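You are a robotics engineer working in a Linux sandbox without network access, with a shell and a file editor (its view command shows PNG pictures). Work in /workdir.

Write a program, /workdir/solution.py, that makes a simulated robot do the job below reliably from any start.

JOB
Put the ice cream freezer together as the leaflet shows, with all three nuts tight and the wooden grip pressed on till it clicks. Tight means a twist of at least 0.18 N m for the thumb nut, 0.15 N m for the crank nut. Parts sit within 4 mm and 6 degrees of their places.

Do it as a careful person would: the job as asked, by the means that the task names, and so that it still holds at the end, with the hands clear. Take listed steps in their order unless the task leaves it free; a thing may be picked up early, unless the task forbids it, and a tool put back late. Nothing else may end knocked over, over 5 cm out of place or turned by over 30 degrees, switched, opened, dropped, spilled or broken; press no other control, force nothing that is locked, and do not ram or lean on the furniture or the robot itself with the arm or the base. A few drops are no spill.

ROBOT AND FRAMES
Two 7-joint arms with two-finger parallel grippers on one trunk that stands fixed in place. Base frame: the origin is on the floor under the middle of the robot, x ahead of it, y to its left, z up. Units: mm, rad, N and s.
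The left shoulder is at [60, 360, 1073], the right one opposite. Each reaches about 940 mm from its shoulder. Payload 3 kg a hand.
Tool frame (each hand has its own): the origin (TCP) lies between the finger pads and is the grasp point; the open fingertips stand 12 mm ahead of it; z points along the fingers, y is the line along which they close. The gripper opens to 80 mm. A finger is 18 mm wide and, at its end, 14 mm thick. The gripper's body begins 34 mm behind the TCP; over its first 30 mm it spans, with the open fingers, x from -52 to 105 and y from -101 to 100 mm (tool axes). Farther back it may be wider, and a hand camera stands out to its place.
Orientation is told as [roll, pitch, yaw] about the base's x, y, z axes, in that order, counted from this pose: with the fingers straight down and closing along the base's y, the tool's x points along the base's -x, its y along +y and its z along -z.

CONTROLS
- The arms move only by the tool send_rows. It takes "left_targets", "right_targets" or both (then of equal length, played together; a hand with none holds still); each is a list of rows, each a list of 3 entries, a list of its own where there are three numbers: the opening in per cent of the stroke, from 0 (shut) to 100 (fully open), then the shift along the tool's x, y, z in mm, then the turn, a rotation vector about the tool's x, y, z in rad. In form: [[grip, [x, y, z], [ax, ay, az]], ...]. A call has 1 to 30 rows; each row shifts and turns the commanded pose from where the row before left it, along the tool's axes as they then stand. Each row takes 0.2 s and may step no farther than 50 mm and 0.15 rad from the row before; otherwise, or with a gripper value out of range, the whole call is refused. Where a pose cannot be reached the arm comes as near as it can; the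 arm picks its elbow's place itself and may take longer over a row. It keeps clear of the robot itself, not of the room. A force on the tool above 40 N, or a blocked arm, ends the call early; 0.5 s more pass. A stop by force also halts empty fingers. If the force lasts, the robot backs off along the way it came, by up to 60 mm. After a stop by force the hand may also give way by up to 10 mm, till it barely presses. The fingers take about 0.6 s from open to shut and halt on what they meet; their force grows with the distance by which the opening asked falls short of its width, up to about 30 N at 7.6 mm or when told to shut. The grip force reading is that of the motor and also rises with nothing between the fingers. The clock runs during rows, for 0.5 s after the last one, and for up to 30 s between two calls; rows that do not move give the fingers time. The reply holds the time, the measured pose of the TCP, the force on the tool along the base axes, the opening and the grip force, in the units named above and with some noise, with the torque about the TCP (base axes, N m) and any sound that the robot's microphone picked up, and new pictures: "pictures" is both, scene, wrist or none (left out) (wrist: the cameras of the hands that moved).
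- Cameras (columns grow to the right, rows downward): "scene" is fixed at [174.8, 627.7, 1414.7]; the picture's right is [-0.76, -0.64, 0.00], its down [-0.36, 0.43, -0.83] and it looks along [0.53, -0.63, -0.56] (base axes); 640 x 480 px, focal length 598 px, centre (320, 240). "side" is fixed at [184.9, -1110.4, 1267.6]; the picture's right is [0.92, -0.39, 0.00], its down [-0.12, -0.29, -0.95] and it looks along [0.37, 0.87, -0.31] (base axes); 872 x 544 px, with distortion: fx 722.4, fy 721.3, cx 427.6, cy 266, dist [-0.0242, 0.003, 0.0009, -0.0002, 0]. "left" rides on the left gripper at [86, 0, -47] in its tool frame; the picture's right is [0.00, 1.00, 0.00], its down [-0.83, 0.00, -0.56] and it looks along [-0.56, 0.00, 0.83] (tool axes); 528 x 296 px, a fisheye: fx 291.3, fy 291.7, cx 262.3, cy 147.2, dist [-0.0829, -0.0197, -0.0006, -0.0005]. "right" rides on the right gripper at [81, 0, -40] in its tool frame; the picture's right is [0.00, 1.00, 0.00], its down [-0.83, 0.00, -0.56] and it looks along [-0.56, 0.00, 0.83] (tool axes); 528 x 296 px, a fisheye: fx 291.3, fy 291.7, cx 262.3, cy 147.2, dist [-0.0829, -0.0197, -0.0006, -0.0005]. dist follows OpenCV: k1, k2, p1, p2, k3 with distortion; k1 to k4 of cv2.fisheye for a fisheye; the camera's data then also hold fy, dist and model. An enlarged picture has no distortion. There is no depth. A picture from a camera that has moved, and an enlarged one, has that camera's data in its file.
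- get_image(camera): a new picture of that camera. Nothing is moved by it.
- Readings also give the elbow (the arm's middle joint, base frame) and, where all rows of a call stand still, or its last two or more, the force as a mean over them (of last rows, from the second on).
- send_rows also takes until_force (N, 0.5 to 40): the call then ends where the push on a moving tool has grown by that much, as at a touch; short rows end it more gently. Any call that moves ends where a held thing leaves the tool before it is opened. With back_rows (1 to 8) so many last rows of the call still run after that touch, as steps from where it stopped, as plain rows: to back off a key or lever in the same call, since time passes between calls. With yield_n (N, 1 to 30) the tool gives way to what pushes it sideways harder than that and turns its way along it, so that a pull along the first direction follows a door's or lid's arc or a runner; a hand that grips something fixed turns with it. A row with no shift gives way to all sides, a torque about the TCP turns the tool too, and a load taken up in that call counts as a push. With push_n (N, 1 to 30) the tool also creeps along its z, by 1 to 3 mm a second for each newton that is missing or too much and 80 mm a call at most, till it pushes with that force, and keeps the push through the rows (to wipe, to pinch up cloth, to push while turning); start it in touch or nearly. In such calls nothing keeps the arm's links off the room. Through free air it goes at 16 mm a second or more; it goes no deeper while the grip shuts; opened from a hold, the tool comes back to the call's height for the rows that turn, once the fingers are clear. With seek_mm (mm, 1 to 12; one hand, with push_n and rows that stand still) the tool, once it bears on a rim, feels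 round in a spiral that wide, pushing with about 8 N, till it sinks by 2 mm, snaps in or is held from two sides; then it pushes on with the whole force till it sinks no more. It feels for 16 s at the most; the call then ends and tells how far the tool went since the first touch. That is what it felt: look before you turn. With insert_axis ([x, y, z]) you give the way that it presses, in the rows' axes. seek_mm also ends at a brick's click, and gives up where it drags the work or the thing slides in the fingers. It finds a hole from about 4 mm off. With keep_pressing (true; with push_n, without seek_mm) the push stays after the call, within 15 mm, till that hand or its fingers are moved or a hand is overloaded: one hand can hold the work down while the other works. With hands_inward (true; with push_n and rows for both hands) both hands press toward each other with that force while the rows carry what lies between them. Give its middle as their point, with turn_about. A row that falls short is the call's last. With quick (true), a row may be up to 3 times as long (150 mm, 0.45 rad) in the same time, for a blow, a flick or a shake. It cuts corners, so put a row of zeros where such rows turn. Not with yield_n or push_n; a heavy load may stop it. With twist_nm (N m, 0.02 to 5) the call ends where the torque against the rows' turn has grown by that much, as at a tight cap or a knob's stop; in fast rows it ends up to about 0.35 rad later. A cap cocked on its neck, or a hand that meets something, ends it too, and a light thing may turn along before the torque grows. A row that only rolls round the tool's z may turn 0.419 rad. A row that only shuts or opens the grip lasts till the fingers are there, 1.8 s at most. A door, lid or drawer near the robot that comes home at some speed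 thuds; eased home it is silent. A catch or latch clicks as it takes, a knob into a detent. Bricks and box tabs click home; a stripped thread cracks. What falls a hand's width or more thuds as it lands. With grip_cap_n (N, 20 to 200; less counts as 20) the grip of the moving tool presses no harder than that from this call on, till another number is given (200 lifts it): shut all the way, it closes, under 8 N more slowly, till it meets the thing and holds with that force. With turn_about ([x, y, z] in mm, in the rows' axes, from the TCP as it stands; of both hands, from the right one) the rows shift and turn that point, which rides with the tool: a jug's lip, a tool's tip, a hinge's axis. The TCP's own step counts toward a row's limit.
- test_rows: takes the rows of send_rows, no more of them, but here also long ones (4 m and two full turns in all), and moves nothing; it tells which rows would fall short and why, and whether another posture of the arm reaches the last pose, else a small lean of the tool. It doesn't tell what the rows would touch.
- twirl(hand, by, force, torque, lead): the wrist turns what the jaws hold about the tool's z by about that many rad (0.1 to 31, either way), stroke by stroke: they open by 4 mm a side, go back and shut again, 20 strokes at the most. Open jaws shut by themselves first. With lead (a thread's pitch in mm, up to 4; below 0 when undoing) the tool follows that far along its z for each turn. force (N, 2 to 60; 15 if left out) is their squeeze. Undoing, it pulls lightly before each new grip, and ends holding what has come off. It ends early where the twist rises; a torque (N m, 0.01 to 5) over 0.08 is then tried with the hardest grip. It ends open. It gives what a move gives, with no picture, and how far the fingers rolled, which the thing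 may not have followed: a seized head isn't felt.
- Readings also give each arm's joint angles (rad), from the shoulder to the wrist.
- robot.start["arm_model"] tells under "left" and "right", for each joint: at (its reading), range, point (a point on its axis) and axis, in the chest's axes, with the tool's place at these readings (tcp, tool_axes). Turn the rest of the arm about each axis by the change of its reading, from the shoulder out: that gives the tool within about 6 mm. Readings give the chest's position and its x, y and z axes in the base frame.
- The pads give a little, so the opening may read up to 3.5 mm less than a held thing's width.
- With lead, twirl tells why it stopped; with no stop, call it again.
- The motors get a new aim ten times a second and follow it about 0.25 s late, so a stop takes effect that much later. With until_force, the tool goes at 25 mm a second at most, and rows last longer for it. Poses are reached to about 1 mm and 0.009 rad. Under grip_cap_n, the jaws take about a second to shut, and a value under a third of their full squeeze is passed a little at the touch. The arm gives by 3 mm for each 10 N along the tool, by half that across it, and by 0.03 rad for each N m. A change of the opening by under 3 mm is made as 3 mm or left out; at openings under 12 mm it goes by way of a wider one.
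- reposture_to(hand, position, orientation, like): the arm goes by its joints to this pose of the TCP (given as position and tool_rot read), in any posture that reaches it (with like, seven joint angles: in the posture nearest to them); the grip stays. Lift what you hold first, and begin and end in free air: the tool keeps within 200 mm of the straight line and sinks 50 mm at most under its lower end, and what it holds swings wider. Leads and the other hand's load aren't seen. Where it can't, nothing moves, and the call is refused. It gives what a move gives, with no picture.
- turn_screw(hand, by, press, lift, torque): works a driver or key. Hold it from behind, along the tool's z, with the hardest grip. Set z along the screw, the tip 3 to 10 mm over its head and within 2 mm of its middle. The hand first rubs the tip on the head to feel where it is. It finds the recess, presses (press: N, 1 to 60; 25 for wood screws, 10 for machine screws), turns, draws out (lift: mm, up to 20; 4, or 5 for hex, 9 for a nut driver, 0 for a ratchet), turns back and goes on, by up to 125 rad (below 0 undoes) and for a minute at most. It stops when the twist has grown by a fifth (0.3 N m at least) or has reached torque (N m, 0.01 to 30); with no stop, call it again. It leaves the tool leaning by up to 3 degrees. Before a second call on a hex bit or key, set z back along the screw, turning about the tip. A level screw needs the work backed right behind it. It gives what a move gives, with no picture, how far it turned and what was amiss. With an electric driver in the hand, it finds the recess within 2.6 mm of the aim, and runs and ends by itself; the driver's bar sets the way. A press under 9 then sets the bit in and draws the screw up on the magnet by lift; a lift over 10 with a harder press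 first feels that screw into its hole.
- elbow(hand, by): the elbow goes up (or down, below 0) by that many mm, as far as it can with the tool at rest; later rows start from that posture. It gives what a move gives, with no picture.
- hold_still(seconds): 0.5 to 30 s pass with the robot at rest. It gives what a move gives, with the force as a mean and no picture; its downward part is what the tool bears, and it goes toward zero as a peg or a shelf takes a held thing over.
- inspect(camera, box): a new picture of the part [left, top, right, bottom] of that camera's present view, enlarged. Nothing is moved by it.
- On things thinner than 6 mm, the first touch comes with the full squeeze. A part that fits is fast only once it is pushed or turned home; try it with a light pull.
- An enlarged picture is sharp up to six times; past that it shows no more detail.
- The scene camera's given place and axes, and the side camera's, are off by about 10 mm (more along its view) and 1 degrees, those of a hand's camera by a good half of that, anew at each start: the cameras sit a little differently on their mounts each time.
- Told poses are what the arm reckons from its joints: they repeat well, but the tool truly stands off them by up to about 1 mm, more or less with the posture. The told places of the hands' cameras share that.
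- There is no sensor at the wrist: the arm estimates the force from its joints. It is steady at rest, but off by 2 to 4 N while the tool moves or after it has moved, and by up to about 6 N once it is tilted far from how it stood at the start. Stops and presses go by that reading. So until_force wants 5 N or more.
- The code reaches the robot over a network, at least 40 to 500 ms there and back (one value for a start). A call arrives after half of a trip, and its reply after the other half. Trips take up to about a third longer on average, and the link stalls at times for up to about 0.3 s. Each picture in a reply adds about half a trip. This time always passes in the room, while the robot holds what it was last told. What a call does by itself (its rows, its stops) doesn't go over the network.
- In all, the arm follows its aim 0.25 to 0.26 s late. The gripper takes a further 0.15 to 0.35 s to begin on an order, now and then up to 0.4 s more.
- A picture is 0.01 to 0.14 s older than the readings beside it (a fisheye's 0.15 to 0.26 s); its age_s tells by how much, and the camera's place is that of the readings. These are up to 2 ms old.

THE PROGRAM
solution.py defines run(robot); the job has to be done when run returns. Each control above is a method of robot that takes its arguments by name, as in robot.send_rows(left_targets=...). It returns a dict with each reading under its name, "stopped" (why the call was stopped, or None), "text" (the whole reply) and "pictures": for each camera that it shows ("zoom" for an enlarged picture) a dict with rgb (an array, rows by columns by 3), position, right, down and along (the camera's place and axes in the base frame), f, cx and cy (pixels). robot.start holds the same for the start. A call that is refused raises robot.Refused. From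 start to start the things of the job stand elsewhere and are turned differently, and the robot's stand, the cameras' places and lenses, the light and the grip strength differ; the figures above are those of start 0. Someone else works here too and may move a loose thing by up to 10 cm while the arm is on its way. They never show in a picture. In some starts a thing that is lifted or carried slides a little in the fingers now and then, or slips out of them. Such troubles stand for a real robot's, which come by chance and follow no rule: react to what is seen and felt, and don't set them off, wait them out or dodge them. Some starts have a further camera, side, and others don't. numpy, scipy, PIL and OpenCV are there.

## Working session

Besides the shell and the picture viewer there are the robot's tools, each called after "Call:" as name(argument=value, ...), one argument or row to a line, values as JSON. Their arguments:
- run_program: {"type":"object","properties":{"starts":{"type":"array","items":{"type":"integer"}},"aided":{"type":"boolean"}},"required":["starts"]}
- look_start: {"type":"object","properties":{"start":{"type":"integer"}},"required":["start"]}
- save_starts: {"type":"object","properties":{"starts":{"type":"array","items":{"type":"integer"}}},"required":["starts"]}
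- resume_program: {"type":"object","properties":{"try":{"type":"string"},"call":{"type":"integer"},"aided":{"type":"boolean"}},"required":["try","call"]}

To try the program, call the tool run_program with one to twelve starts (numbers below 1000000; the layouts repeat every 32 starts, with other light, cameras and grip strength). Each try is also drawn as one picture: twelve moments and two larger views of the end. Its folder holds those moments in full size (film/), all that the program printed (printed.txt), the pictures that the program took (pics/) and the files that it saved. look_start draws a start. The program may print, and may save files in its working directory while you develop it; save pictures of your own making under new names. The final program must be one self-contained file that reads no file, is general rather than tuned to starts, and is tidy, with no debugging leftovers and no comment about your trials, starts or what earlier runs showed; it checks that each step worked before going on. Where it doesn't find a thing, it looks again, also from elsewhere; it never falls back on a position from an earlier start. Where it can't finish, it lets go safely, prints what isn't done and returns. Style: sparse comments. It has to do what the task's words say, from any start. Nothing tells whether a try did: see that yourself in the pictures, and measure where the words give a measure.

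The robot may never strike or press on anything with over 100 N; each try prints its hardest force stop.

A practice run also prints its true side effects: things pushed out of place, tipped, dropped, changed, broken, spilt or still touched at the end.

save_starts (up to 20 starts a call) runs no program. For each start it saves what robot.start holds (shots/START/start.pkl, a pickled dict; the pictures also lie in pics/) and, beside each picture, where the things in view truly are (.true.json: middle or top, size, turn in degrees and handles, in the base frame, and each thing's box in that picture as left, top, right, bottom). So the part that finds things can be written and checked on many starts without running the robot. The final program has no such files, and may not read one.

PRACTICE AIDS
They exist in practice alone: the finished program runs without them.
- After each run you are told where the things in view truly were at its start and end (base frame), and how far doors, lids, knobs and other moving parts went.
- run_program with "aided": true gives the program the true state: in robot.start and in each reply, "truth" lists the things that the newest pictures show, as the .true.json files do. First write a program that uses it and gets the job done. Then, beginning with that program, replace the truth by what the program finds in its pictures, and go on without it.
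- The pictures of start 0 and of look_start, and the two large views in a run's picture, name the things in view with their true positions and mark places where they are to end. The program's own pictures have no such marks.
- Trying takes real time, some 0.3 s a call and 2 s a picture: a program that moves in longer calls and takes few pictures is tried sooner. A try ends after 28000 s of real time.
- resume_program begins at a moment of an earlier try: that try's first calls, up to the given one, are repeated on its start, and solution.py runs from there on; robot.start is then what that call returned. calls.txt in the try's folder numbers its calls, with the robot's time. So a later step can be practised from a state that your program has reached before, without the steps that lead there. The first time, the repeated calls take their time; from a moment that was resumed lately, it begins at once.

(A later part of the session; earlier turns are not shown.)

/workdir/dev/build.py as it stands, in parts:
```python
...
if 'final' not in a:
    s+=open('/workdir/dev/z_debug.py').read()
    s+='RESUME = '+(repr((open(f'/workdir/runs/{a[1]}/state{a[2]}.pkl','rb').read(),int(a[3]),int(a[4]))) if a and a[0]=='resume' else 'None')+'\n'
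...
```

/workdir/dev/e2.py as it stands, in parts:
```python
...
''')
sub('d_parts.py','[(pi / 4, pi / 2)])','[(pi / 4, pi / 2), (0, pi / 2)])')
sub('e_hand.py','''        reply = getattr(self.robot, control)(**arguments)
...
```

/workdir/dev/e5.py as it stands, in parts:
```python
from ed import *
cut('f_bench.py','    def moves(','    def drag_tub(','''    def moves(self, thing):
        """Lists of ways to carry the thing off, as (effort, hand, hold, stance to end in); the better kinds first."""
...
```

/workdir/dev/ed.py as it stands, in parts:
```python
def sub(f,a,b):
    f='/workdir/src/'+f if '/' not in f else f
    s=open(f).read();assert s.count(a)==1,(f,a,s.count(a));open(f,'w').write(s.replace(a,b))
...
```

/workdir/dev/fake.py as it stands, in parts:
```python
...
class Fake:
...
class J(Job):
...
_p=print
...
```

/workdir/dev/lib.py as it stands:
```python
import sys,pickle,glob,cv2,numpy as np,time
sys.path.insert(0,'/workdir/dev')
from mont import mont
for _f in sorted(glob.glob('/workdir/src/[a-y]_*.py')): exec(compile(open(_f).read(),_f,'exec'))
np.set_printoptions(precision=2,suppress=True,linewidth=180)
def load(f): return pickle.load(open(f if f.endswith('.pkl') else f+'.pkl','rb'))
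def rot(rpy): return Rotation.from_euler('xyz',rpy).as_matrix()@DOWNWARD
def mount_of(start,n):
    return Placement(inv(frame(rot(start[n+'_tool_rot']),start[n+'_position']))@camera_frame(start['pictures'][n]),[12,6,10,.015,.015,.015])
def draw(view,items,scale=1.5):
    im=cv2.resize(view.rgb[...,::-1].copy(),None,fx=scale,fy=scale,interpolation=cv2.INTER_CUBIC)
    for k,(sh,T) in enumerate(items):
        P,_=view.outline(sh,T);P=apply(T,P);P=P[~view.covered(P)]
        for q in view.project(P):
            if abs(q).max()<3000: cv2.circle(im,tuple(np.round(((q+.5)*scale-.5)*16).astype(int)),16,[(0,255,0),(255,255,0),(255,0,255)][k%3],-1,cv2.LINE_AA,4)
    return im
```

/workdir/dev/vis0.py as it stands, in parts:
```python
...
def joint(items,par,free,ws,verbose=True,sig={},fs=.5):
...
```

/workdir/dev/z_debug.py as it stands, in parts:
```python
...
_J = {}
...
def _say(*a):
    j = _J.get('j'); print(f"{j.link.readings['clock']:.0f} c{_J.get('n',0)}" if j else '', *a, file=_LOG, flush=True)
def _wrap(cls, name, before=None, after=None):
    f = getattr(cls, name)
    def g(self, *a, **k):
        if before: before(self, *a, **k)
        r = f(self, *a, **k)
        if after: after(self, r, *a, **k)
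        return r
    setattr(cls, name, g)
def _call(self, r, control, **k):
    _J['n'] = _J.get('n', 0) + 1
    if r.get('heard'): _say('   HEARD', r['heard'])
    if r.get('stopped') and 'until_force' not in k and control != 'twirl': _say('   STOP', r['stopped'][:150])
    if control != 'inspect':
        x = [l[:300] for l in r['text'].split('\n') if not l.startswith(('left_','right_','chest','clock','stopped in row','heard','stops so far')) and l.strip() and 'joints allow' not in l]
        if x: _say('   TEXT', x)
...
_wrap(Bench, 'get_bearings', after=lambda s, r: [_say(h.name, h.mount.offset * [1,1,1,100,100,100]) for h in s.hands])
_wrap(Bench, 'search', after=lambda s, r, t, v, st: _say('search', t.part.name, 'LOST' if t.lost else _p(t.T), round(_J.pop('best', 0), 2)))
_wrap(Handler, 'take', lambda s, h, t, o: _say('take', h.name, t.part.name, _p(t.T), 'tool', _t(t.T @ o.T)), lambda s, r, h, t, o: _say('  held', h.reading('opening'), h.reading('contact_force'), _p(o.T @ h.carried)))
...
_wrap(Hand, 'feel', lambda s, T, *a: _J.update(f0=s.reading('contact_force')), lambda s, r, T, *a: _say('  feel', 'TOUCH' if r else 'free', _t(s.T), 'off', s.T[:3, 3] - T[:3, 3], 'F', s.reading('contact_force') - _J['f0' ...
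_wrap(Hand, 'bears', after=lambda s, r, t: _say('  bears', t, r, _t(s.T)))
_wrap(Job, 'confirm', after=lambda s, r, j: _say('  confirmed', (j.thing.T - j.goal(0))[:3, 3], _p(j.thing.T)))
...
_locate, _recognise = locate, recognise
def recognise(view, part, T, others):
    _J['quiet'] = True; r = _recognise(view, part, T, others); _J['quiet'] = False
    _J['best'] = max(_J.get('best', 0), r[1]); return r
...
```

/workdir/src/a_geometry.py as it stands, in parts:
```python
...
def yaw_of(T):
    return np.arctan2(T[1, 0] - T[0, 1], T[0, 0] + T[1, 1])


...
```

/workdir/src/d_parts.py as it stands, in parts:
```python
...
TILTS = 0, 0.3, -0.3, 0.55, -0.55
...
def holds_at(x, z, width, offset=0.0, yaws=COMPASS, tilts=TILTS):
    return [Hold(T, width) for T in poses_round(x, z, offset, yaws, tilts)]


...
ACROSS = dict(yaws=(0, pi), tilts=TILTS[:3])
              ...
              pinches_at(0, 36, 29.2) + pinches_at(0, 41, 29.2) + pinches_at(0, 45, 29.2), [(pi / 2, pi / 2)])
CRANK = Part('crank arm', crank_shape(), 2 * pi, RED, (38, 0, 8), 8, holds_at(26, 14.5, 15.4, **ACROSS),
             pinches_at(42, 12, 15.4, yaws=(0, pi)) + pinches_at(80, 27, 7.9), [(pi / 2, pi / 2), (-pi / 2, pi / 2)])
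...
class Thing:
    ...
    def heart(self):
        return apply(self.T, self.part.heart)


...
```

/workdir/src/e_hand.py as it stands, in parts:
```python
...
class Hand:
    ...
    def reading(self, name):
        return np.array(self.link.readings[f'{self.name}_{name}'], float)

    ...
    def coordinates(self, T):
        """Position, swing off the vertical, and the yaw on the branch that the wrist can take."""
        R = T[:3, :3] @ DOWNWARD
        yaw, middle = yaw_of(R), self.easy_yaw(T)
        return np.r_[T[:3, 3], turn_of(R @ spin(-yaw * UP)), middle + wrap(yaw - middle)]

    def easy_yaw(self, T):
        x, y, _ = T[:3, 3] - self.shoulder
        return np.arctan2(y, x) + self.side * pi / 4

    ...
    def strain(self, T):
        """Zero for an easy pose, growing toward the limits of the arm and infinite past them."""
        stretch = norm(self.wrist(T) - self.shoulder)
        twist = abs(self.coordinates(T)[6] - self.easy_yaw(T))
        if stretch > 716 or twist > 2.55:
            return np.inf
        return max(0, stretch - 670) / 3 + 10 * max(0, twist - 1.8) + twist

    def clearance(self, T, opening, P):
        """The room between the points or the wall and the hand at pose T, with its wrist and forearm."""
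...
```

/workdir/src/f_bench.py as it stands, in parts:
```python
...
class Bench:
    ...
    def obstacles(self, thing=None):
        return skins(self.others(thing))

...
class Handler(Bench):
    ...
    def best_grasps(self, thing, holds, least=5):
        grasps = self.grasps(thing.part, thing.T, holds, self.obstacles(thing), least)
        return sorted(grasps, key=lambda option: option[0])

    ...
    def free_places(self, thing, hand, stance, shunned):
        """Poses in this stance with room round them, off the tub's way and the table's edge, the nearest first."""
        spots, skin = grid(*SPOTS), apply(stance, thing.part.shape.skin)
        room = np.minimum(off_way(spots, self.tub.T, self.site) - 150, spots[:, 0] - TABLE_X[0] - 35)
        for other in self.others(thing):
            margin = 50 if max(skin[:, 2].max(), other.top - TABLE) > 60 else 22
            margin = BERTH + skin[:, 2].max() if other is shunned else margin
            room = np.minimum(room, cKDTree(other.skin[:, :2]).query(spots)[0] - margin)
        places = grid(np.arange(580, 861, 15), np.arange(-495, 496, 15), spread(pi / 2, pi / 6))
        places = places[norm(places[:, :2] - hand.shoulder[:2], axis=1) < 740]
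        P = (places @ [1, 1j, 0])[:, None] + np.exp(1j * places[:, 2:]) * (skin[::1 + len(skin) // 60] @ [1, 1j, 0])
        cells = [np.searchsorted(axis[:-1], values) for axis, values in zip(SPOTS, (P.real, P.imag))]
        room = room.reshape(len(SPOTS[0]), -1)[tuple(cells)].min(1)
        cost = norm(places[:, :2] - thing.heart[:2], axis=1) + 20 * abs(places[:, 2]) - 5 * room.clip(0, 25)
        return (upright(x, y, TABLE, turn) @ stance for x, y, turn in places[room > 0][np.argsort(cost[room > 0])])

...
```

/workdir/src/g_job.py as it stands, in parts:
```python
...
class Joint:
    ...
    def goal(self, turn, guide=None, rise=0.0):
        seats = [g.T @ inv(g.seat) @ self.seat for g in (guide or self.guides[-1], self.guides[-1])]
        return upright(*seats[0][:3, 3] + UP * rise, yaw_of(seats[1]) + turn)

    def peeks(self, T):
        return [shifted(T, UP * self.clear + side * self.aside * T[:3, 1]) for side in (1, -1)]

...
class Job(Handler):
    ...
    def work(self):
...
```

```bash
cd /workdir/dev; cat > t143.py <<'E'
import sys; sys.argv=['x','drop']
src=open('/workdir/dev/fake.py').read().split("if __name__")[0]; exec(src)
k=143
R=Fake(k%32); R.k=k%32; R.rng=random.Random(k); R.log=[]; R.pending={}; R.mounting=R.inserting=False; R.target=None; R.looks=0; R.step=''
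R.drop=[R.rng.choice([1,3,4,4,5,5,6,6,7,8,9,9])]
j=R.job=J(R)
plan=J.plan; n=[0]
def p2(s,joint):
    r=plan(s,joint)
    if r is None and joint.thing is s.crank:
        n[0]+=1; t=joint.thing
        _p('noplan',t.T[:3,3],np.degrees(yaw_of(t.T)),'tub',s.tub.T[:3,3],np.degrees(yaw_of(s.tub.T)),'site',s.site[:3,3],np.degrees(yaw_of(s.site)))
        P=s.obstacles(t)
        for e,h,o in s.best_grasps(t,t.part.holds):
            T=joint.goal(0)@o.T
            _p('  ',round(e,1),h.name,np.degrees(h.coordinates(t.T@o.T)[3:]).round(),[round(h.strain(q),1) for q in joint.peeks(T)],round(h.coordinates(T)[6]-h.easy_yaw(T),2),h.clearance(T,o.opening,P))
        if n[0]>2: raise SystemExit
    return r
J.plan=p2
j.work()
E
python3 t143.py | sed 's/np.float64//g'
```

```text
noplan [ 684.93 -125.35  740.  ] -1.8198194357722355 tub [700. -10. 740.] -70.40563307303765 site [700. -10. 740.] -70.40563307303765
noplan [ 696.5  -227.95  740.  ] 28.180180564227758 tub [700. -10. 740.] -70.40563307303765 site [700. -10. 740.] -70.40563307303765
   12.7 right [ 0.  0.  0. 28.] [inf, inf] 2.73 8.896663784603492
noplan [ 696.5  -257.95  740.  ] 28.18018056422774 tub [700. -10. 740.] -70.40563307303765 site [700. -10. 740.] -70.40563307303765
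   0.5 right [ 0.  0.  0. 28.] [inf, inf] 2.73 8.896663784603492
```

```bash
cd /workdir/dev; python3 - <<'E'
from ed import *
sub('d_parts.py','''holds_at(26, 14.5, 15.4, **ACROSS),''','''holds_at(26, 14.5, 15.4, 0, [pi], TILTS[:3]),''')
sub('f_bench.py','''        places = places[norm(places[:, :2] - hand.shoulder[:2], axis=1) < 740]
''','''        elsewhere = norm(places[:, :2] - thing.heart[:2], axis=1) > 25 * (not thing.fallen)
        places = places[elsewhere & (norm(places[:, :2] - hand.shoulder[:2], axis=1) < 740)]
''')
s=open('z_debug.py').read()
s=s.replace("_wrap(Hand, 'bears',","""_wrap(Hand, 'raise_elbow', lambda s: _say('  elbow', s.name, s.reading('elbow'), s.reading('joint angles')[[0, 2]]) if abs(s.reading('joint angles')[2]) > 0.6 else 0)
def _emax(self, r, control, **k):
    for n in ('left', 'right'):
        if n + '_elbow' in r: _J['e' + n] = max(_J.get('e' + n, 0), abs(r[n + '_elbow'][1]))
    if 'twist_nm' in k: _J['tw'] = _J.get('tw', '') + ('S' if r.get('stopped') else '.')
_wrap(Link, 'call', after=_emax)
_wrap(Job, 'tighten', after=lambda s, r, *a: _say('  tightened', _J.pop('tw', ''), 'elbows', _J.get('eleft'), _J.get('eright')))
_wrap(Bench, 'find', after=lambda s, r, t: _say('  tub at', _p(t.T)) if t is s.tub else 0)
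_wrap(Hand, 'bears',""")
s=s.replace("and 'until_force' not in k and","and 'until_force' not in k and 'twist_nm' not in k and")
s=s.replace("""def recognise(view, part, T, others):
    _J['quiet'] = True; r = _recognise(view, part, T, others);""","""def recognise(view, part, T, others, *a):
    _J['quiet'] = True; r = _recognise(view, part, T, others, *a);""")
s=s.replace("_wrap(Bench, 'search', after=","_wrap(Bench, 'search', lambda s, *a: _J.pop('best', 0), after=")
open('z_debug.py','w').write(s)
E
python3 build.py; (timeout 280 python3 fake.py 143 144 1 drop; timeout 280 python3 fake.py 200 204 1 drop move) > /tmp/f1.txt 2>&1 & (timeout 560 python3 fake.py 204 212 1 drop move) > /tmp/f2.txt 2>&1; wait; cut -c1-600 /tmp/f1.txt /tmp/f2.txt
```

```text
1784 lines
143 49s rows 3510 carry 408 r:bridge(22) up72 d144 lean0 tilt23; r:crank arm up12 d57; r:thumb nut up42 d194; l:tub; DROP crank arm lean0 d119 at [ 674. -127.]; l:tub[ear]; r:crank arm up12 d112; l:tub[ear] {'mounting the crank arm: hand-bridge': 2}
200 53s rows 3704 carry 440 r:bridge(30) up27 d148 lean0 tilt30; r:thumb nut up12 d112; l:tub; DROP bridge lean90 d116 at [ 740. -127.]; r:tub[ear]; r:bridge up72 d239 lean90 tilt0; r:tub[ear]; r:bridge(15) up86 d120 lean15 tilt60 
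201 55s rows 3372 carry 464 r:bridge(15) up12 d94 lean0 tilt15; l:thumb nut(15) up12 d81 lean0 tilt15; r:thumb nut(15) up12 d96 lean0 tilt15; l:tub; DROP can lean90 d241 at [763. 234.]; l:can up192 d316 lean90 tilt0; l:can(52) up76 d15 lean0 tilt38 {'mounting the can: reach stretch': 3}
202 26s rows 2861 carry 362 r:bridge(15) up12 d105 lean0 tilt15; l:tub; DROP thumb nut lean0 d239 at [ 654. -248.] 
203 29s rows 3031 carry 376 l:dasher up12 d62; r:crank arm up12 d117; l:tub; DROP can lean0 d150 at [768.  83.] 
204 49s rows 2966 carry 347 r:thumb nut up12 d82; l:tub; DROP thumb nut lean0 d153 at [ 591. -116.]; r:thumb nut(22) up12 d66 lean0 tilt22 
205 54s rows 3372 carry 413 r:bridge(8) up12 d120 lean0 tilt8; r:crank arm up12 d55 lean0 tilt0; r:thumb nut up117 d137; l:tub; DROP thumb nut lean0 d100 at [677. -99.]; l:tub[ear]; r:thumb nut up12 d98; l:tub[ear] {'mounting the thumb nut: hand-bridge': 2}
206 33s rows 3728 carry 427 r:bridge(45) up72 d245 lean0 tilt45; l:thumb nut up12 d72; r:crank nut up12 d30; l:tub; DROP bridge lean90 d116 at [828. -24.]; l:tub[ear]; r:bridge(8) up87 d339 lean90 tilt7; l:tub[ear]; r:bridge(22) up101 d47 lean8 tilt60 
207 44s rows 3472 carry 409 r:crank arm up12 d55 lean0 tilt0; r:thumb nut up12 d119; l:tub; DROP dasher lean90 d122 at [641. 125.]; l:tub[ear]; l:dasher up12 d80 lean90 tilt0; l:tub[ear]; l:dasher(23) up135 d47 lean8 tilt60 
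208 46s rows 3472 carry 411 l:dasher up12 d62; r:bridge(15) up12 d92 lean0 tilt15; r:crank arm up12 d82 lean0 tilt0; r:thumb nut up27 d170; l:tub; DROP thumb nut lean0 d94 at [632. -65.]; l:tub[ear]; r:thumb nut up27 d184; l:tub[ear] {'mounting the thumb nut: hand-bridge': 2}
209 33s rows 2980 carry 407 r:crank arm up12 d46; r:thumb nut(8) up132 d195 lean0 tilt8; l:tub; DROP dasher lean0 d143 at [704. 146.] 
210 47s rows 3311 carry 379 r:bridge(15) up12 d101 lean0 tilt15; r:crank arm up57 d270; r:thumb nut up12 d114; l:tub; DROP thumb nut lean0 d116 at [ 714. -113.]; l:tub[ear]; r:thumb nut up12 d88; l:tub[ear] {'mounting the thumb nut: hand-bridge': 2}
211 52s rows 3046 carry 388 r:bridge(15) up72 d206 lean0 tilt15; r:thumb nut(15) up12 d70 lean0 tilt15; l:tub; DROP wooden grip lean0 d193 at [ 752. -139.] 
```

Call:
run_program(
  starts=[46,51,77,69],
)

```text
start 46: the program ran to its end; ended at 1945 s after 949 calls; force stops 0; side effects: none; picture: runs/036_start46/film.png
truly, at the start (base frame, mm): freezer tub middle [783.0, 9.0, 820.0], turned -89.0 degrees; cream can middle [839.0, 220.0, 799.0], turned -87.0 degrees; dasher middle [647.0, 210.0, 831.0], turned -99.0 degrees; can lid middle [665.0, 336.0, 754.0], turned -105.0 degrees; bridge middle [947.0, -247.0, 761.0], turned -59.0 degrees; crank arm middle [786.0, -261.0, 759.0], turned -75.0 degrees; thumb nut middle [660.0, -164.0, 748.0], turned 39.0 degrees; thumb nut middle [584.0, -127.0, 748.0], turned -11.0 degrees; crank nut middle [715.0, -169.0, 748.0], turned -38.0 degrees; wooden grip middle [638.0, -325.0, 762.0], turned -28.0 degrees
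truly, at the end (base frame, mm): freezer tub middle [660.0, 376.0, 820.0], turned -73.0 degrees; cream can middle [661.0, 375.0, 819.0], turned -63.0 degrees; dasher middle [662.0, 377.0, 854.0], turned -43.0 degrees; can lid middle [661.0, 376.0, 884.0], turned -103.0 degrees; bridge middle [955.0, -160.0, 761.0], turned -59.0 degrees; crank arm middle [786.0, -261.0, 759.0], turned -75.0 degrees; thumb nut middle [625.0, -194.0, 748.0], turned 38.0 degrees; thumb nut middle [584.0, -127.0, 748.0], turned -11.0 degrees; crank nut middle [701.0, -224.0, 748.0], turned -37.0 degrees; wooden grip middle [638.0, -325.0, 762.0], turned -28.0 degrees
While drawing the tub within reach: the bridge is not where it was expected.
While mounting the bridge: there is no room to take the bridge.
While mounting the bridge: there is no room to take the bridge.
While mounting the bridge: there is no room to take the bridge.
While mounting the bridge: there is no room to take the bridge.
While mounting the bridge: there is no room to take the bridge.
While mounting the bridge: the left hand falls short of its aim.
While mounting the bridge: the left hand falls short of its aim.
While mounting the bridge: the left hand falls short of its aim.
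Not done: mounting the bridge, mounting the thumb nut, tightening the thumb nut, mounting the thumb nut, tightening the thumb nut, mounting the crank arm, mounting the crank nut, tightening the crank nut, mounting the wooden grip, pressing the wooden grip on, setting the crank as shown

start 51: the program ran to its end; ended at 1666 s after 873 calls; force stops 0; side effects: none; picture: runs/036_start51/film.png
truly, at the start (base frame, mm): freezer tub middle [757.0, 21.0, 820.0], turned -102.0 degrees; cream can middle [844.0, 277.0, 799.0], turned -79.0 degrees; dasher middle [697.0, 254.0, 831.0], turned -104.0 degrees; can lid middle [677.0, 373.0, 754.0], turned -71.0 degrees; bridge middle [940.0, -268.0, 761.0], turned -64.0 degrees; crank arm middle [723.0, -246.0, 759.0], turned -103.0 degrees; thumb nut middle [677.0, -146.0, 748.0], turned -37.0 degrees; thumb nut middle [653.0, -203.0, 748.0], turned 19.0 degrees; crank nut middle [616.0, -326.0, 748.0], turned -5.0 degrees; wooden grip middle [596.0, -260.0, 762.0], turned 10.0 degrees
truly, at the end (base frame, mm): freezer tub middle [659.0, 31.0, 820.0], turned -84.0 degrees; cream can middle [659.0, 31.0, 819.0], turned -44.0 degrees; dasher middle [660.0, 31.0, 854.0], turned -149.0 degrees; can lid middle [660.0, 31.0, 884.0], turned -110.0 degrees; bridge middle [659.0, 31.0, 896.0], turned -84.0 degrees; crank arm middle [629.0, 6.0, 937.0], turned -142.0 degrees; thumb nut middle [649.0, 132.0, 890.0], turned -129.0 degrees; thumb nut middle [669.0, -71.0, 890.0], turned -33.0 degrees; crank nut middle [660.0, 30.0, 938.0], turned -142.0 degrees; wooden grip middle [596.0, -19.0, 952.0], turned -4.0 degrees
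While mounting the wooden grip: the wooden grip does not sit properly.

start 77: the program ran to its end; ended at 1623 s after 893 calls; force stops 0; side effects: none; picture: runs/036_start77/film.png
truly, at the start (base frame, mm): freezer tub middle [771.0, 14.0, 820.0], turned -97.0 degrees; cream can middle [782.0, 227.0, 799.0], turned -85.0 degrees; dasher middle [626.0, 199.0, 831.0], turned -83.0 degrees; can lid middle [818.0, 351.0, 754.0], turned -96.0 degrees; bridge middle [870.0, -286.0, 761.0], turned -73.0 degrees; crank arm middle [728.0, -197.0, 759.0], turned -78.0 degrees; thumb nut middle [598.0, -79.0, 748.0], turned -4.0 degrees; thumb nut middle [617.0, -247.0, 748.0], turned -24.0 degrees; crank nut middle [697.0, -285.0, 748.0], turned -12.0 degrees; wooden grip middle [780.0, -363.0, 762.0], turned 26.0 degrees
truly, at the end (base frame, mm): freezer tub middle [689.0, 10.0, 820.0], turned -79.0 degrees; cream can middle [690.0, 10.0, 819.0], turned -61.0 degrees; dasher middle [691.0, 10.0, 854.0], turned -57.0 degrees; can lid middle [690.0, 10.0, 884.0], turned -100.0 degrees; bridge middle [690.0, 10.0, 896.0], turned -79.0 degrees; crank arm middle [660.0, -15.0, 937.0], turned -140.0 degrees; thumb nut middle [670.0, 110.0, 890.0], turned 57.0 degrees; thumb nut middle [708.0, -91.0, 890.0], turned -33.0 degrees; crank nut middle [690.0, 10.0, 938.0], turned 175.0 degrees; wooden grip middle [629.0, -42.0, 952.0], turned 50.0 degrees
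While drawing the tub within reach: the bridge is not where it was expected.

start 69: the program ran to its end; ended at 2037 s after 924 calls; force stops 0; side effects: none; picture: runs/036_start69/film.png
truly, at the start (base frame, mm): freezer tub middle [781.0, 19.0, 820.0], turned -101.0 degrees; cream can middle [857.0, 270.0, 799.0], turned -102.0 degrees; dasher middle [614.0, 174.0, 831.0], turned -98.0 degrees; can lid middle [842.0, 410.0, 754.0], turned -98.0 degrees; bridge middle [849.0, -250.0, 761.0], turned -97.0 degrees; crank arm middle [715.0, -189.0, 759.0], turned -106.0 degrees; thumb nut middle [605.0, -177.0, 748.0], turned -31.0 degrees; thumb nut middle [676.0, -302.0, 748.0], turned 30.0 degrees; crank nut middle [574.0, -271.0, 748.0], turned -15.0 degrees; wooden grip middle [630.0, -356.0, 762.0], turned -14.0 degrees
truly, at the end (base frame, mm): freezer tub middle [668.0, 1.0, 820.0], turned -84.0 degrees; cream can middle [669.0, 2.0, 819.0], turned -38.0 degrees; dasher middle [670.0, 2.0, 854.0], turned -61.0 degrees; can lid middle [669.0, 1.0, 884.0], turned -121.0 degrees; bridge middle [669.0, 1.0, 896.0], turned -83.0 degrees; crank arm middle [637.0, -21.0, 937.0], turned -145.0 degrees; thumb nut middle [680.0, -101.0, 890.0], turned -30.0 degrees; thumb nut middle [657.0, 102.0, 890.0], turned -38.0 degrees; crank nut middle [669.0, 1.0, 938.0], turned 170.0 degrees; wooden grip middle [604.0, -44.0, 952.0], turned 23.0 degrees
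While mounting the can: the can is not where it was expected.
```

```bash
cd /workdir/runs; cut -c1-170 036_start46/log.txt | head -40; for s in 51 77 69; do echo == $s; grep -E "tightened|bears|elbow|!!!|HEARD|STOP|TEXT|tub at" 036_start$s/log.txt | cut -c1-190; done
```

```text
0 c0 ===== finding the parts 23:38:02 1
12 c12 search tub [784.5 10.0 740.1 y-88.7 l0.0] 0.84
60 c29 search bridge [948.2 -249.0 740.0 y-59.3 l0.0] 0.93
60 c29 search lid [665.5 336.4 740.0 y-0.0 l0.0] 0.82
60 c29 search can [841.0 221.0 740.0 y-3.6 l0.0] 0.68
60 c29 search crank arm [776.8 -225.2 740.0 y-75.6 l0.0] 0.95
60 c29 search thumb nut [660.2 -165.0 740.0 y0.0 l0.0] 1.0
60 c29 search thumb nut [584.5 -128.5 740.0 y-0.0 l0.0] 0.92
60 c29 search dasher [648.2 209.0 740.0 y-9.6 l0.0] 0.76
60 c29 search wooden grip [637.6 -327.0 740.0 y-0.0 l0.0] 0.82
60 c29 search crank nut [715.0 -171.1 740.0 y0.0 l0.0] 0.91
60 c29 left [-5.45 -3.13  8.18 -0.63  0.86  0.  ]
60 c29 right [ 7.92 -1.08 -5.49  0.56  0.24  0.66]
60 c29 ===== drawing the tub within reach 23:41:22 60
100 c33 take right bridge [947.6 -249.1 740.0 y-59.3 l0.0] tool [943.5 -248.0 789.2 y165.7 l45.0]
118 c37   fit1 bridge agree 0.95 shift [-0.73  1.16  1.3 ] turn [0.02 0.01 0.09]
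121 c40   fit2 bridge agree 0.02 shift [0.   0.03 0.04] turn [0.01 0.01 0.  ]
121 c40 !!! While drawing the tub within reach: the bridge is not where it was expected.
141 c49 search bridge LOST 0.21
141 c49   tub at [784.1 8.7 740.6 y-88.9 l0.0]
158 c53 search bridge [955.8 -162.1 740.0 y-58.7 l0.0] 0.95
181 c59   fit3 bridge agree 0.96 shift [-0.85  1.06  1.  ] turn [ -0.01  -0.02 -58.8 ]
181 c59   fit4 bridge agree 0.95 shift [ 0. -0.  1.] turn [-0.   -0.02 -0.01]
181 c59   fit5 bridge agree 0.33 shift [ 2.94  5.43 -0.36] turn [-0.   -0.   35.85]
181 c59   fit6 bridge agree 0.33 shift [ 1.15  0.28 -0.65] turn [-0.  -0.   0.1]
181 c59 studied bridge [954.9 -161.1 741.0 y-58.8 l0.0]
207 c65 take right crank nut [714.9 -171.0 740.0 y-0.0 l0.0] tool [714.9 -171.0 755.0 y-165.0 l0.0]
222 c70   fit7 crank nut agree 0.87 shift [-0.07  0.    0.98] turn [-0.01  0.01 -0.  ]
224 c73   fit8 crank nut agree 0.89 shift [-0.15 -0.1  -0.29] turn [-0.02  0.05  0.  ]
229 c78   feel free [714.5 -170.3 755.9 y-164.6 l0.6] off [-0.19  0.75  0.22] F [ 0.4  0.9 -1.1] o 45.0
234 c82   held 29.1 [ 0.6 -0.9 -0.7] [0.5 0.2 -0.2 y-0.2 l0.2]
236 c84   feel TOUCH [700.4 -224.5 754.8 y-164.8 l0.2] off [0.94 0.65 5.58] F [1.4 0.1 1.6] o 29.1
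239 c86 set down [700.0 -225.0 740.0 y-0.0 l0.0]
251 c90 take right thumb nut [659.9 -165.0 740.0 y0.0 l0.0] tool [659.9 -165.0 755.0 y75.0 l0.0]
261 c93   fit9 thumb nut agree 0.95 shift [-0.43  0.74  0.81] turn [ 0.01  0.   -0.  ]
263 c96   fit10 thumb nut agree 0.95 shift [ 0.01  0.01 -0.08] turn [ 0.03  0.   -0.  ]
268 c100   feel free [659.5 -164.0 755.3 y75.1 l0.5] off [-0.    0.29 -0.4 ] F [ 0.9 -1.   2. ] o 41.1
269 c102   held 25.2 [-0.6 -1.2  0.8] [-0.0 0.2 0.0 y-0.1 l0.2]
272 c104   feel TOUCH [625.7 -194.4 755.4 y75.1 l0.2] off [0.73 0.7  6.4 ] F [-1.4 -1.1  1.4] o 25.2
274 c106 set down [625.0 -195.0 740.0 y0.0 l0.0]
== 51
193 c76   tub at [756.2 21.7 740.4 y-101.6 l0.0]
229 c95   tub at [658.9 28.9 740.0 y-84.3 l0.0]
424 c210   elbow left [ 227.   328.  1351.9] [-0.11  0.67]
428 c211    TEXT ['left hand out of reach, approached as far as the arm can: row 1']
688 c368    TEXT ['fingers rolled: 0.803', 'strokes: 1']
688 c368   bears 0.19 False [670.8 -72.4 903.6 y113.6 l0.3]
702 c374    TEXT ['fingers rolled: 0.803', 'strokes: 1']
702 c374   bears 0.19 False [671.3 -72.6 904.6 y113.3 l0.1]
733 c383    TEXT ['fingers rolled: 0.035', 'strokes: 2', 'stopped: the twist at the wrist rose to the torque asked for']
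733 c383   bears 0.19 True [671.3 -72.3 905.1 y143.2 l0.2]
788 c405   tightened SS.S elbows 434.0 386.2
982 c514    TEXT ['fingers rolled: 0.803', 'strokes: 1']
982 c514   bears 0.19 False [648.2 131.4 903.8 y-66.4 l0.4]
1019 c523    TEXT ['fingers rolled: 0.349', 'strokes: 2', 'stopped: the twist at the wrist rose to the torque asked for']
1019 c523   bears 0.19 True [648.6 131.9 905.5 y-49.7 l0.1]
1078 c546   tightened S.S elbows 434.0 386.2
1363 c711    TEXT ['fingers rolled: 0.803', 'strokes: 1']
1363 c711   bears 0.16 False [659.6 31.0 951.4 y-145.8 l0.6]
1408 c726    TEXT ['fingers rolled: 0.192', 'strokes: 2', 'stopped: the twist at the wrist rose to the torque asked for']
1408 c726   bears 0.16 True [659.7 31.2 952.0 y-125.1 l0.5]
1459 c749   tightened S...S elbows 434.0 560.1
1529 c792 !!! While mounting the wooden grip: the wooden grip does not sit properly.
1534 c796   elbow right [ 312.9 -381.  1278.9] [-0.4   1.23]
1536 c797    TEXT ['right hand out of reach, approached as far as the arm can: row 1']
1546 c801   tub at [657.7 31.6 740.4 y-84.4 l0.3]
1595 c837   elbow left [ 237.   298.  1340.9] [0.07 0.65]
1597 c838    TEXT ['left hand out of reach, approached as far as the arm can: row 1']
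1626 c857    HEARD snap
1642 c865   tub at [657.8 31.8 740.4 y-84.3 l0.3]
== 77
115 c39 !!! While drawing the tub within reach: the bridge is not where it was expected.
129 c47   tub at [769.4 13.5 740.3 y-97.0 l0.0]
260 c100   tub at [769.3 13.5 740.4 y-97.0 l0.0]
293 c120   tub at [689.1 9.3 739.9 y-79.5 l0.0]
707 c391    TEXT ['fingers rolled: 0.803', 'strokes: 1']
707 c391   bears 0.19 False [709.1 -90.3 903.7 y117.7 l0.3]
720 c397    TEXT ['fingers rolled: 0.803', 'strokes: 1']
720 c397   bears 0.19 False [709.1 -90.1 903.7 y117.7 l0.2]
733 c403    TEXT ['fingers rolled: 0.803', 'strokes: 1']
733 c403   bears 0.19 False [709.3 -90.5 903.8 y117.5 l0.6]
756 c409    TEXT ['fingers rolled: 0.035', 'strokes: 2', 'stopped: the twist at the wrist rose to the torque asked for']
756 c409   bears 0.19 True [708.9 -89.9 903.8 y151.8 l0.4]
808 c431   tightened SSSS elbows 381.1 414.1
996 c543    TEXT ['fingers rolled: 0.803', 'strokes: 1']
996 c543   bears 0.19 False [669.9 110.2 902.4 y-61.8 l0.3]
1008 c549    TEXT ['fingers rolled: 0.803', 'strokes: 1']
1008 c549   bears 0.19 False [670.0 109.9 902.9 y-61.9 l0.3]
1023 c555    TEXT ['fingers rolled: 0.803', 'strokes: 1']
1023 c555   bears 0.19 False [669.9 110.1 902.9 y-62.1 l0.2]
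1035 c561    TEXT ['fingers rolled: 0.803', 'strokes: 1']
1035 c561   bears 0.19 False [670.2 110.5 902.8 y-61.8 l0.1]
1054 c567    TEXT ['fingers rolled: 0.035', 'strokes: 2', 'stopped: the twist at the wrist rose to the torque asked for']
1054 c567   bears 0.19 True [670.7 110.1 903.2 y-23.9 l0.1]
1110 c590   tightened SSSSS elbows 381.1 414.1
1376 c760    TEXT ['fingers rolled: 0.803', 'strokes: 1']
1376 c760   bears 0.16 False [689.7 9.5 949.7 y-139.8 l0.0]
1389 c766    TEXT ['fingers rolled: 0.803', 'strokes: 1']
1389 c766   bears 0.16 False [689.5 9.1 950.3 y-139.7 l0.3]
1411 c775    TEXT ['fingers rolled: 0.803', 'strokes: 1']
1411 c775   bears 0.16 False [689.6 9.0 951.1 y-140.0 l0.2]
1424 c781    TEXT ['fingers rolled: 0.803', 'strokes: 1']
1424 c781   bears 0.16 False [689.3 8.7 951.7 y-140.2 l0.3]
1447 c787    TEXT ['fingers rolled: 0.035', 'strokes: 2', 'stopped: the twist at the wrist rose to the torque asked for']
1447 c787   bears 0.16 True [689.3 8.9 952.5 y-102.4 l0.1]
1483 c807   elbow right [ 225.9 -395.9 1351.9] [-0.68  1.18]
1484 c808    TEXT ['right hand out of reach, approached as far as the arm can: row 1']
1495 c810   tightened SS.SSS elbows 381.1 484.1
1583 c875    HEARD snap
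1589 c879   elbow right [ 165. -147. 1297.] [-1.7   1.97]
1590 c880    TEXT ['right hand out of reach, approached as far as the arm can: row 1']
1599 c884   tub at [688.1 9.8 740.2 y-79.5 l0.2]
1614 c891   elbow right [ 209.  -189.  1307.8] [-2.05  2.42]
1619 c892    TEXT ['right hand out of reach, approached as far as the arm can: row 1']
== 69
188 c68   tub at [779.6 18.0 739.9 y-101.0 l0.0]
227 c86   tub at [668.7 2.7 740.0 y-83.9 l0.0]
262 c96 !!! While mounting the can: the can is not where it was expected.
276 c103   tub at [668.6 0.1 740.0 y-83.9 l0.0]
1018 c425    TEXT ['fingers rolled: 0.803', 'strokes: 1']
1018 c425   bears 0.19 False [679.7 -99.2 901.8 y113.7 l0.2]
1035 c431    TEXT ['fingers rolled: 0.803', 'strokes: 1']
1035 c431   bears 0.19 False [679.9 -99.8 902.4 y113.7 l0.2]
1060 c440    TEXT ['fingers rolled: 0.803', 'strokes: 1']
1060 c440   bears 0.19 False [679.6 -99.8 903.3 y113.8 l0.5]
1078 c446    TEXT ['fingers rolled: 0.803', 'strokes: 1']
1078 c446   bears 0.19 False [679.4 -100.1 903.5 y113.5 l0.4]
1099 c452    TEXT ['fingers rolled: 0.279', 'strokes: 2', 'stopped: the twist at the wrist rose to the torque asked for']
1099 c452   bears 0.19 True [679.4 -99.8 903.8 y139.0 l0.4]
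1154 c474   tightened SS.SSS elbows 409.0 397.0
1365 c587    TEXT ['fingers rolled: 0.803', 'strokes: 1']
1365 c587   bears 0.19 False [657.1 102.2 904.5 y-66.8 l0.3]
1379 c593    TEXT ['fingers rolled: 0.803', 'strokes: 1']
1379 c593   bears 0.19 False [657.1 102.4 904.3 y-66.5 l0.4]
1400 c599    TEXT ['fingers rolled: 0.175', 'strokes: 2', 'stopped: the twist at the wrist rose to the torque asked for']
1400 c599   bears 0.19 True [657.2 102.3 904.8 y-39.3 l0.4]
1448 c619   elbow right [ 300.  -448.  1275.9] [-0.59  0.82]
1450 c620    TEXT ['right hand out of reach, approached as far as the arm can: row 1']
1462 c623   tightened .SSS elbows 409.0 448.0
1783 c799    TEXT ['fingers rolled: 0.803', 'strokes: 1']
1783 c799   bears 0.16 False [667.3 0.2 950.4 y-142.6 l0.3]
1797 c805    TEXT ['fingers rolled: 0.803', 'strokes: 1']
1797 c805   bears 0.16 False [668.1 0.1 951.0 y-142.6 l0.2]
1822 c814    TEXT ['fingers rolled: 0.803', 'strokes: 1']
1822 c814   bears 0.16 False [667.8 0.2 951.8 y-142.7 l0.3]
1844 c820    TEXT ['fingers rolled: 0.175', 'strokes: 2', 'stopped: the twist at the wrist rose to the torque asked for']
1844 c820   bears 0.16 True [667.3 -0.5 951.6 y-125.5 l0.7]
1883 c840   elbow right [ 198.  -363.9 1369.2] [-0.59  1.09]
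1884 c841    TEXT ['right hand out of reach, approached as far as the arm can: row 1']
1896 c843   tightened .SS.SS elbows 409.0 466.1
1994 c905    HEARD snap
2000 c909   elbow right [ 145.8 -165.2 1320.1] [-1.62  1.97]
2002 c910    TEXT ['right hand out of reach, approached as far as the arm can: row 1']
2012 c914   tub at [666.8 0.3 740.3 y-83.2 l0.2]
2028 c922   elbow right [ 196.1 -200.  1324.1] [-2.02  2.44]
2033 c923    TEXT ['right hand out of reach, approached as far as the arm can: row 1']
```

View /workdir/runs/036_start46/film.png

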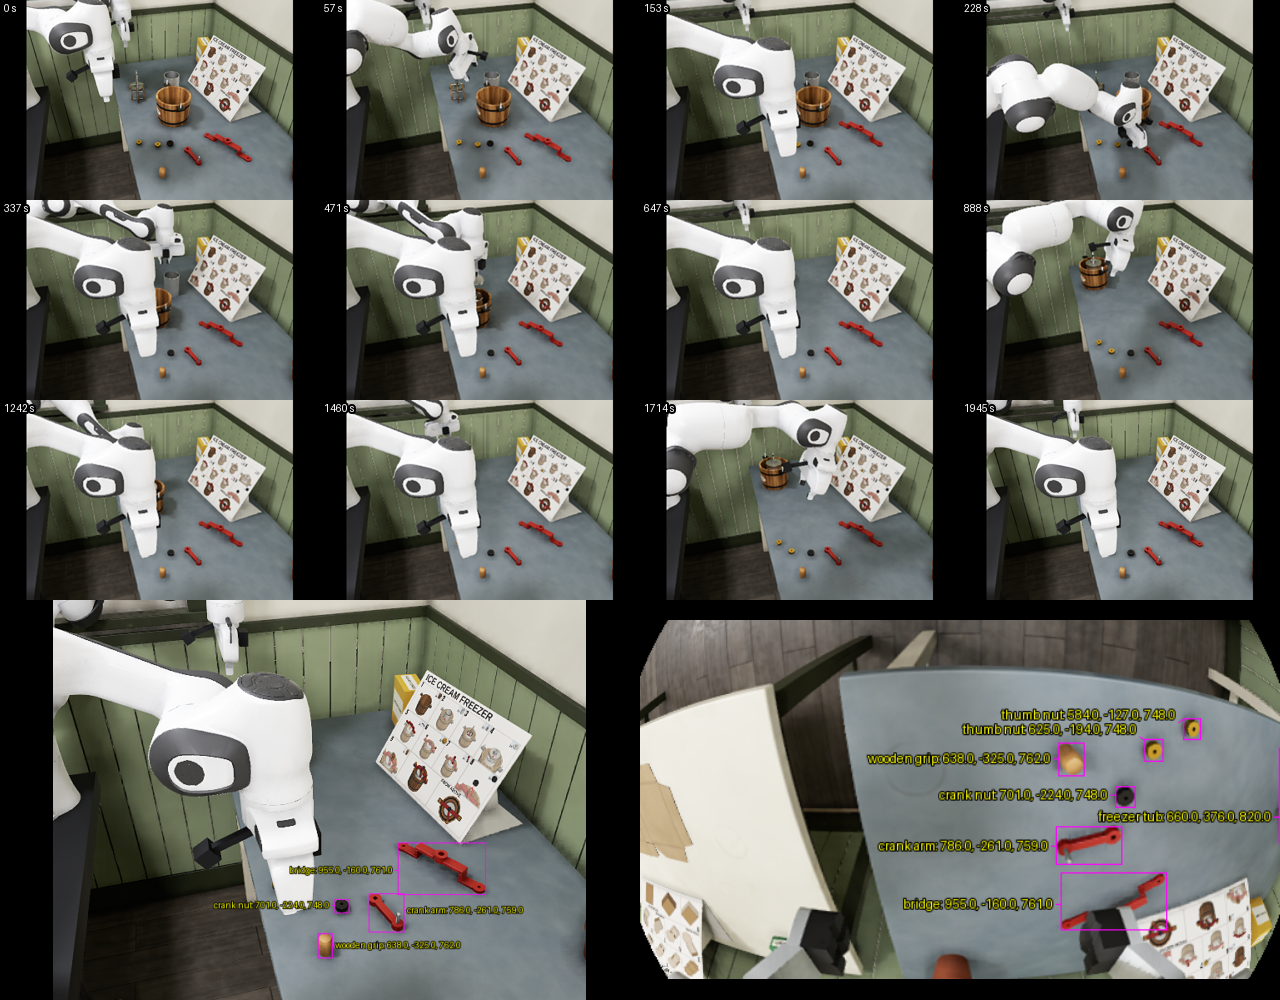

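```bash
cd /workdir/runs; for s in 46 51 77 69; do echo == $s; grep -E "=====|END" 036_start$s/log.txt | cut -c1-100; grep -c inspect 036_start$s/calls.txt; ls -l --time-style=full-iso 036_start$s/film.png | cut -c30-; done; sed -n '/mounting the wooden grip/,/pressing/p' 036_start51/log.txt | cut -c1-170
```

```text
== 46
0 c0 ===== finding the parts 23:38:02 1
60 c29 ===== drawing the tub within reach 23:41:22 60
314 c128 ===== mounting the can 23:48:10 125
370 c164 ===== mounting the dasher 23:50:00 136
425 c200 ===== mounting the lid 23:51:57 143
486 c245 ===== mounting the bridge 23:54:06 157
1945 c949 END
175
966 1970-01-01 00:00:00.000000000 +0000 036_start46/film.png
== 51
0 c0 ===== finding the parts 23:38:01 1
64 c29 ===== drawing the tub within reach 23:41:23 60
229 c95 ===== mounting the can 23:45:28 85
292 c130 ===== mounting the dasher 23:47:22 95
354 c169 ===== mounting the lid 23:49:24 102
424 c210 ===== mounting the bridge 23:51:46 119
494 c258 ===== mounting the thumb nut 23:53:57 125
548 c296 ===== tightening the thumb nut 23:55:42 131
788 c405 ===== mounting the thumb nut 00:06:49 134
841 c442 ===== tightening the thumb nut 00:08:31 140
1078 c546 ===== mounting the crank arm 00:20:35 142
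1132 c585 ===== mounting the crank nut 00:22:19 153
1190 c620 ===== tightening the crank nut 00:24:15 160
1468 c755 ===== mounting the wooden grip 00:39:21 180
1595 c837 ===== pressing the wooden grip on 00:43:43 196
1632 c861 ===== setting the crank as shown 00:45:13 197
1666 c873 END
135
900 1970-01-01 00:00:00.000000000 +0000 036_start51/film.png
== 77
0 c0 ===== finding the parts 23:38:00 1
60 c29 ===== drawing the tub within reach 23:41:19 60
293 c120 ===== mounting the can 23:47:28 127
352 c158 ===== mounting the dasher 23:49:12 137
408 c195 ===== mounting the lid 23:51:02 144
467 c238 ===== mounting the bridge 23:53:09 157
525 c280 ===== mounting the thumb nut 23:55:06 164
577 c318 ===== tightening the thumb nut 23:56:39 172
808 c431 ===== mounting the thumb nut 00:07:44 175
866 c473 ===== tightening the thumb nut 00:09:42 182
1110 c590 ===== mounting the crank arm 00:22:18 185
1164 c632 ===== mounting the crank nut 00:24:04 196
1221 c671 ===== tightening the crank nut 00:25:47 204
1503 c816 ===== mounting the wooden grip 00:43:06 224
1563 c858 ===== pressing the wooden grip on 00:44:56 231
1589 c879 ===== setting the crank as shown 00:46:00 231
1623 c893 END
133
263 1970-01-01 00:00:00.000000000 +0000 036_start77/film.png
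== 69
0 c0 ===== finding the parts 23:38:00 1
67 c29 ===== drawing the tub within reach 23:41:24 61
227 c86 ===== mounting the can 23:45:19 90
611 c202 ===== mounting the dasher 23:55:53 251
682 c239 ===== mounting the lid 23:57:45 264
757 c282 ===== mounting the bridge 00:00:09 281
826 c322 ===== mounting the thumb nut 00:02:25 294
886 c361 ===== tightening the thumb nut 00:04:14 301
1154 c474 ===== mounting the thumb nut 00:20:54 304
1213 c513 ===== tightening the thumb nut 00:22:37 310
1462 c623 ===== mounting the crank arm 00:37:25 313
1519 c663 ===== mounting the crank nut 00:39:29 324
1601 c707 ===== tightening the crank nut 00:42:02 335
1904 c849 ===== mounting the wooden grip 00:57:42 355
1970 c888 ===== pressing the wooden grip on 01:00:02 363
2000 c909 ===== setting the crank as shown 01:01:20 363
2037 c924 END
149
169 1970-01-01 00:00:00.000000000 +0000 036_start69/film.png
1468 c755 ===== mounting the wooden grip 00:39:21 180
1482 c758 take right wooden grip [595.8 -260.1 740.0 y0.0 l0.0] tool [595.8 -260.1 768.0 y60.0 l0.0]
1492 c761   fit57 wooden grip agree 1.00 shift [0.71 0.51 0.66] turn [ 0.03  0.05 -0.  ]
1495 c764   fit58 wooden grip agree 1.00 shift [ 0.14 -0.08  0.  ] turn [ 0.01  0.02 -0.  ]
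1502 c769   feel free [597.2 -259.8 767.7 y59.9 l0.2] off [ 0.53 -0.17 -0.96] F [-1.1 -0.5 -1.1] o 42.0
1505 c772   held 26.0 [-0.9  0.4  0.7] [-0.0 -0.1 0.2 y0.1 l0.2]
1514 c780   fit59 wooden grip (held) agree 0.97 shift [ 0.85 -0.02  0.06] turn [ 0.1   0.22 -0.  ]
1514 c780   fit60 crank arm agree 0.89 shift [ 0.98  0.44 -0.2 ] turn [0.01 0.08 0.07]
1514 c780   in hand [-0.5 -1.0 0.1 y0.1 l0.5] goals [592.6 -13.6 932.2 y17.9 l0.0]
1521 c784   feel TOUCH [593.0 -13.6 959.6 y77.7 l0.5] off [ 0.24 -0.81  3.47] F [0.1 1.3 0.6] o 26.0
1529 c792   fit61 wooden grip agree 0.95 shift [ 4.68 -4.25 -0.2 ] turn [-0.01  0.06 -0.  ]
1529 c792 !!! While mounting the wooden grip: the wooden grip does not sit properly.
1534 c796   elbow right [ 312.9 -381.  1278.9] [-0.4   1.23]
1536 c797    TEXT ['right hand out of reach, approached as far as the arm can: row 1']
1546 c801   fit62 crank arm agree 0.48 shift [ 3.87  1.15 -0.01] turn [-0.   -0.   50.61]
1546 c801   tub at [657.7 31.6 740.4 y-84.4 l0.3]
1546 c801 take left wooden grip [597.3 -17.9 932.0 y-147.1 l0.1] tool [597.3 -17.9 960.0 y-42.1 l0.1]
1557 c804   fit63 wooden grip agree 0.98 shift [-1.39  0.03  0.59] turn [ 0.06  0.01 -0.  ]
1560 c807   fit64 wooden grip agree 0.98 shift [ 0.08 -0.12 -0.22] turn [ 0.08  0.   -0.  ]
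1565 c810   feel free [596.0 -17.4 960.0 y-42.2 l0.4] off [ 0.03  0.58 -0.39] F [0.3 1.1 1. ] o 42.0
1570 c815   held 26.0 [-2.2 -1.3 -0.4] [-0.1 -0.0 0.1 y0.1 l0.5]
1578 c823   fit65 wooden grip (held) agree 0.96 shift [-0.33  0.01  0.15] turn [-0.52 -0.01  0.  ]
1578 c823   fit66 crank arm agree 0.90 shift [ 3.27 -3.74 -0.27] turn [-0.    0.    3.91]
1578 c823   in hand [-0.5 0.2 -0.1 y0.1 l0.9] goals [595.5 -17.9 931.9 y172.1 l0.0]
1587 c829   feel TOUCH [595.1 -17.4 960.0 y-83.1 l0.9] off [-0.37 -0.05  4.  ] F [ 1.  -0.6  0. ] o 26.0
1595 c837   fit67 wooden grip agree 0.97 shift [-0.17  0.28  0.57] turn [0.08 0.   0.  ]
1595 c837   confirmed [-0.17  0.31  0.57] [595.4 -17.6 932.5 y-142.9 l0.1]
1595 c837 ===== pressing the wooden grip on 00:43:43 196
```

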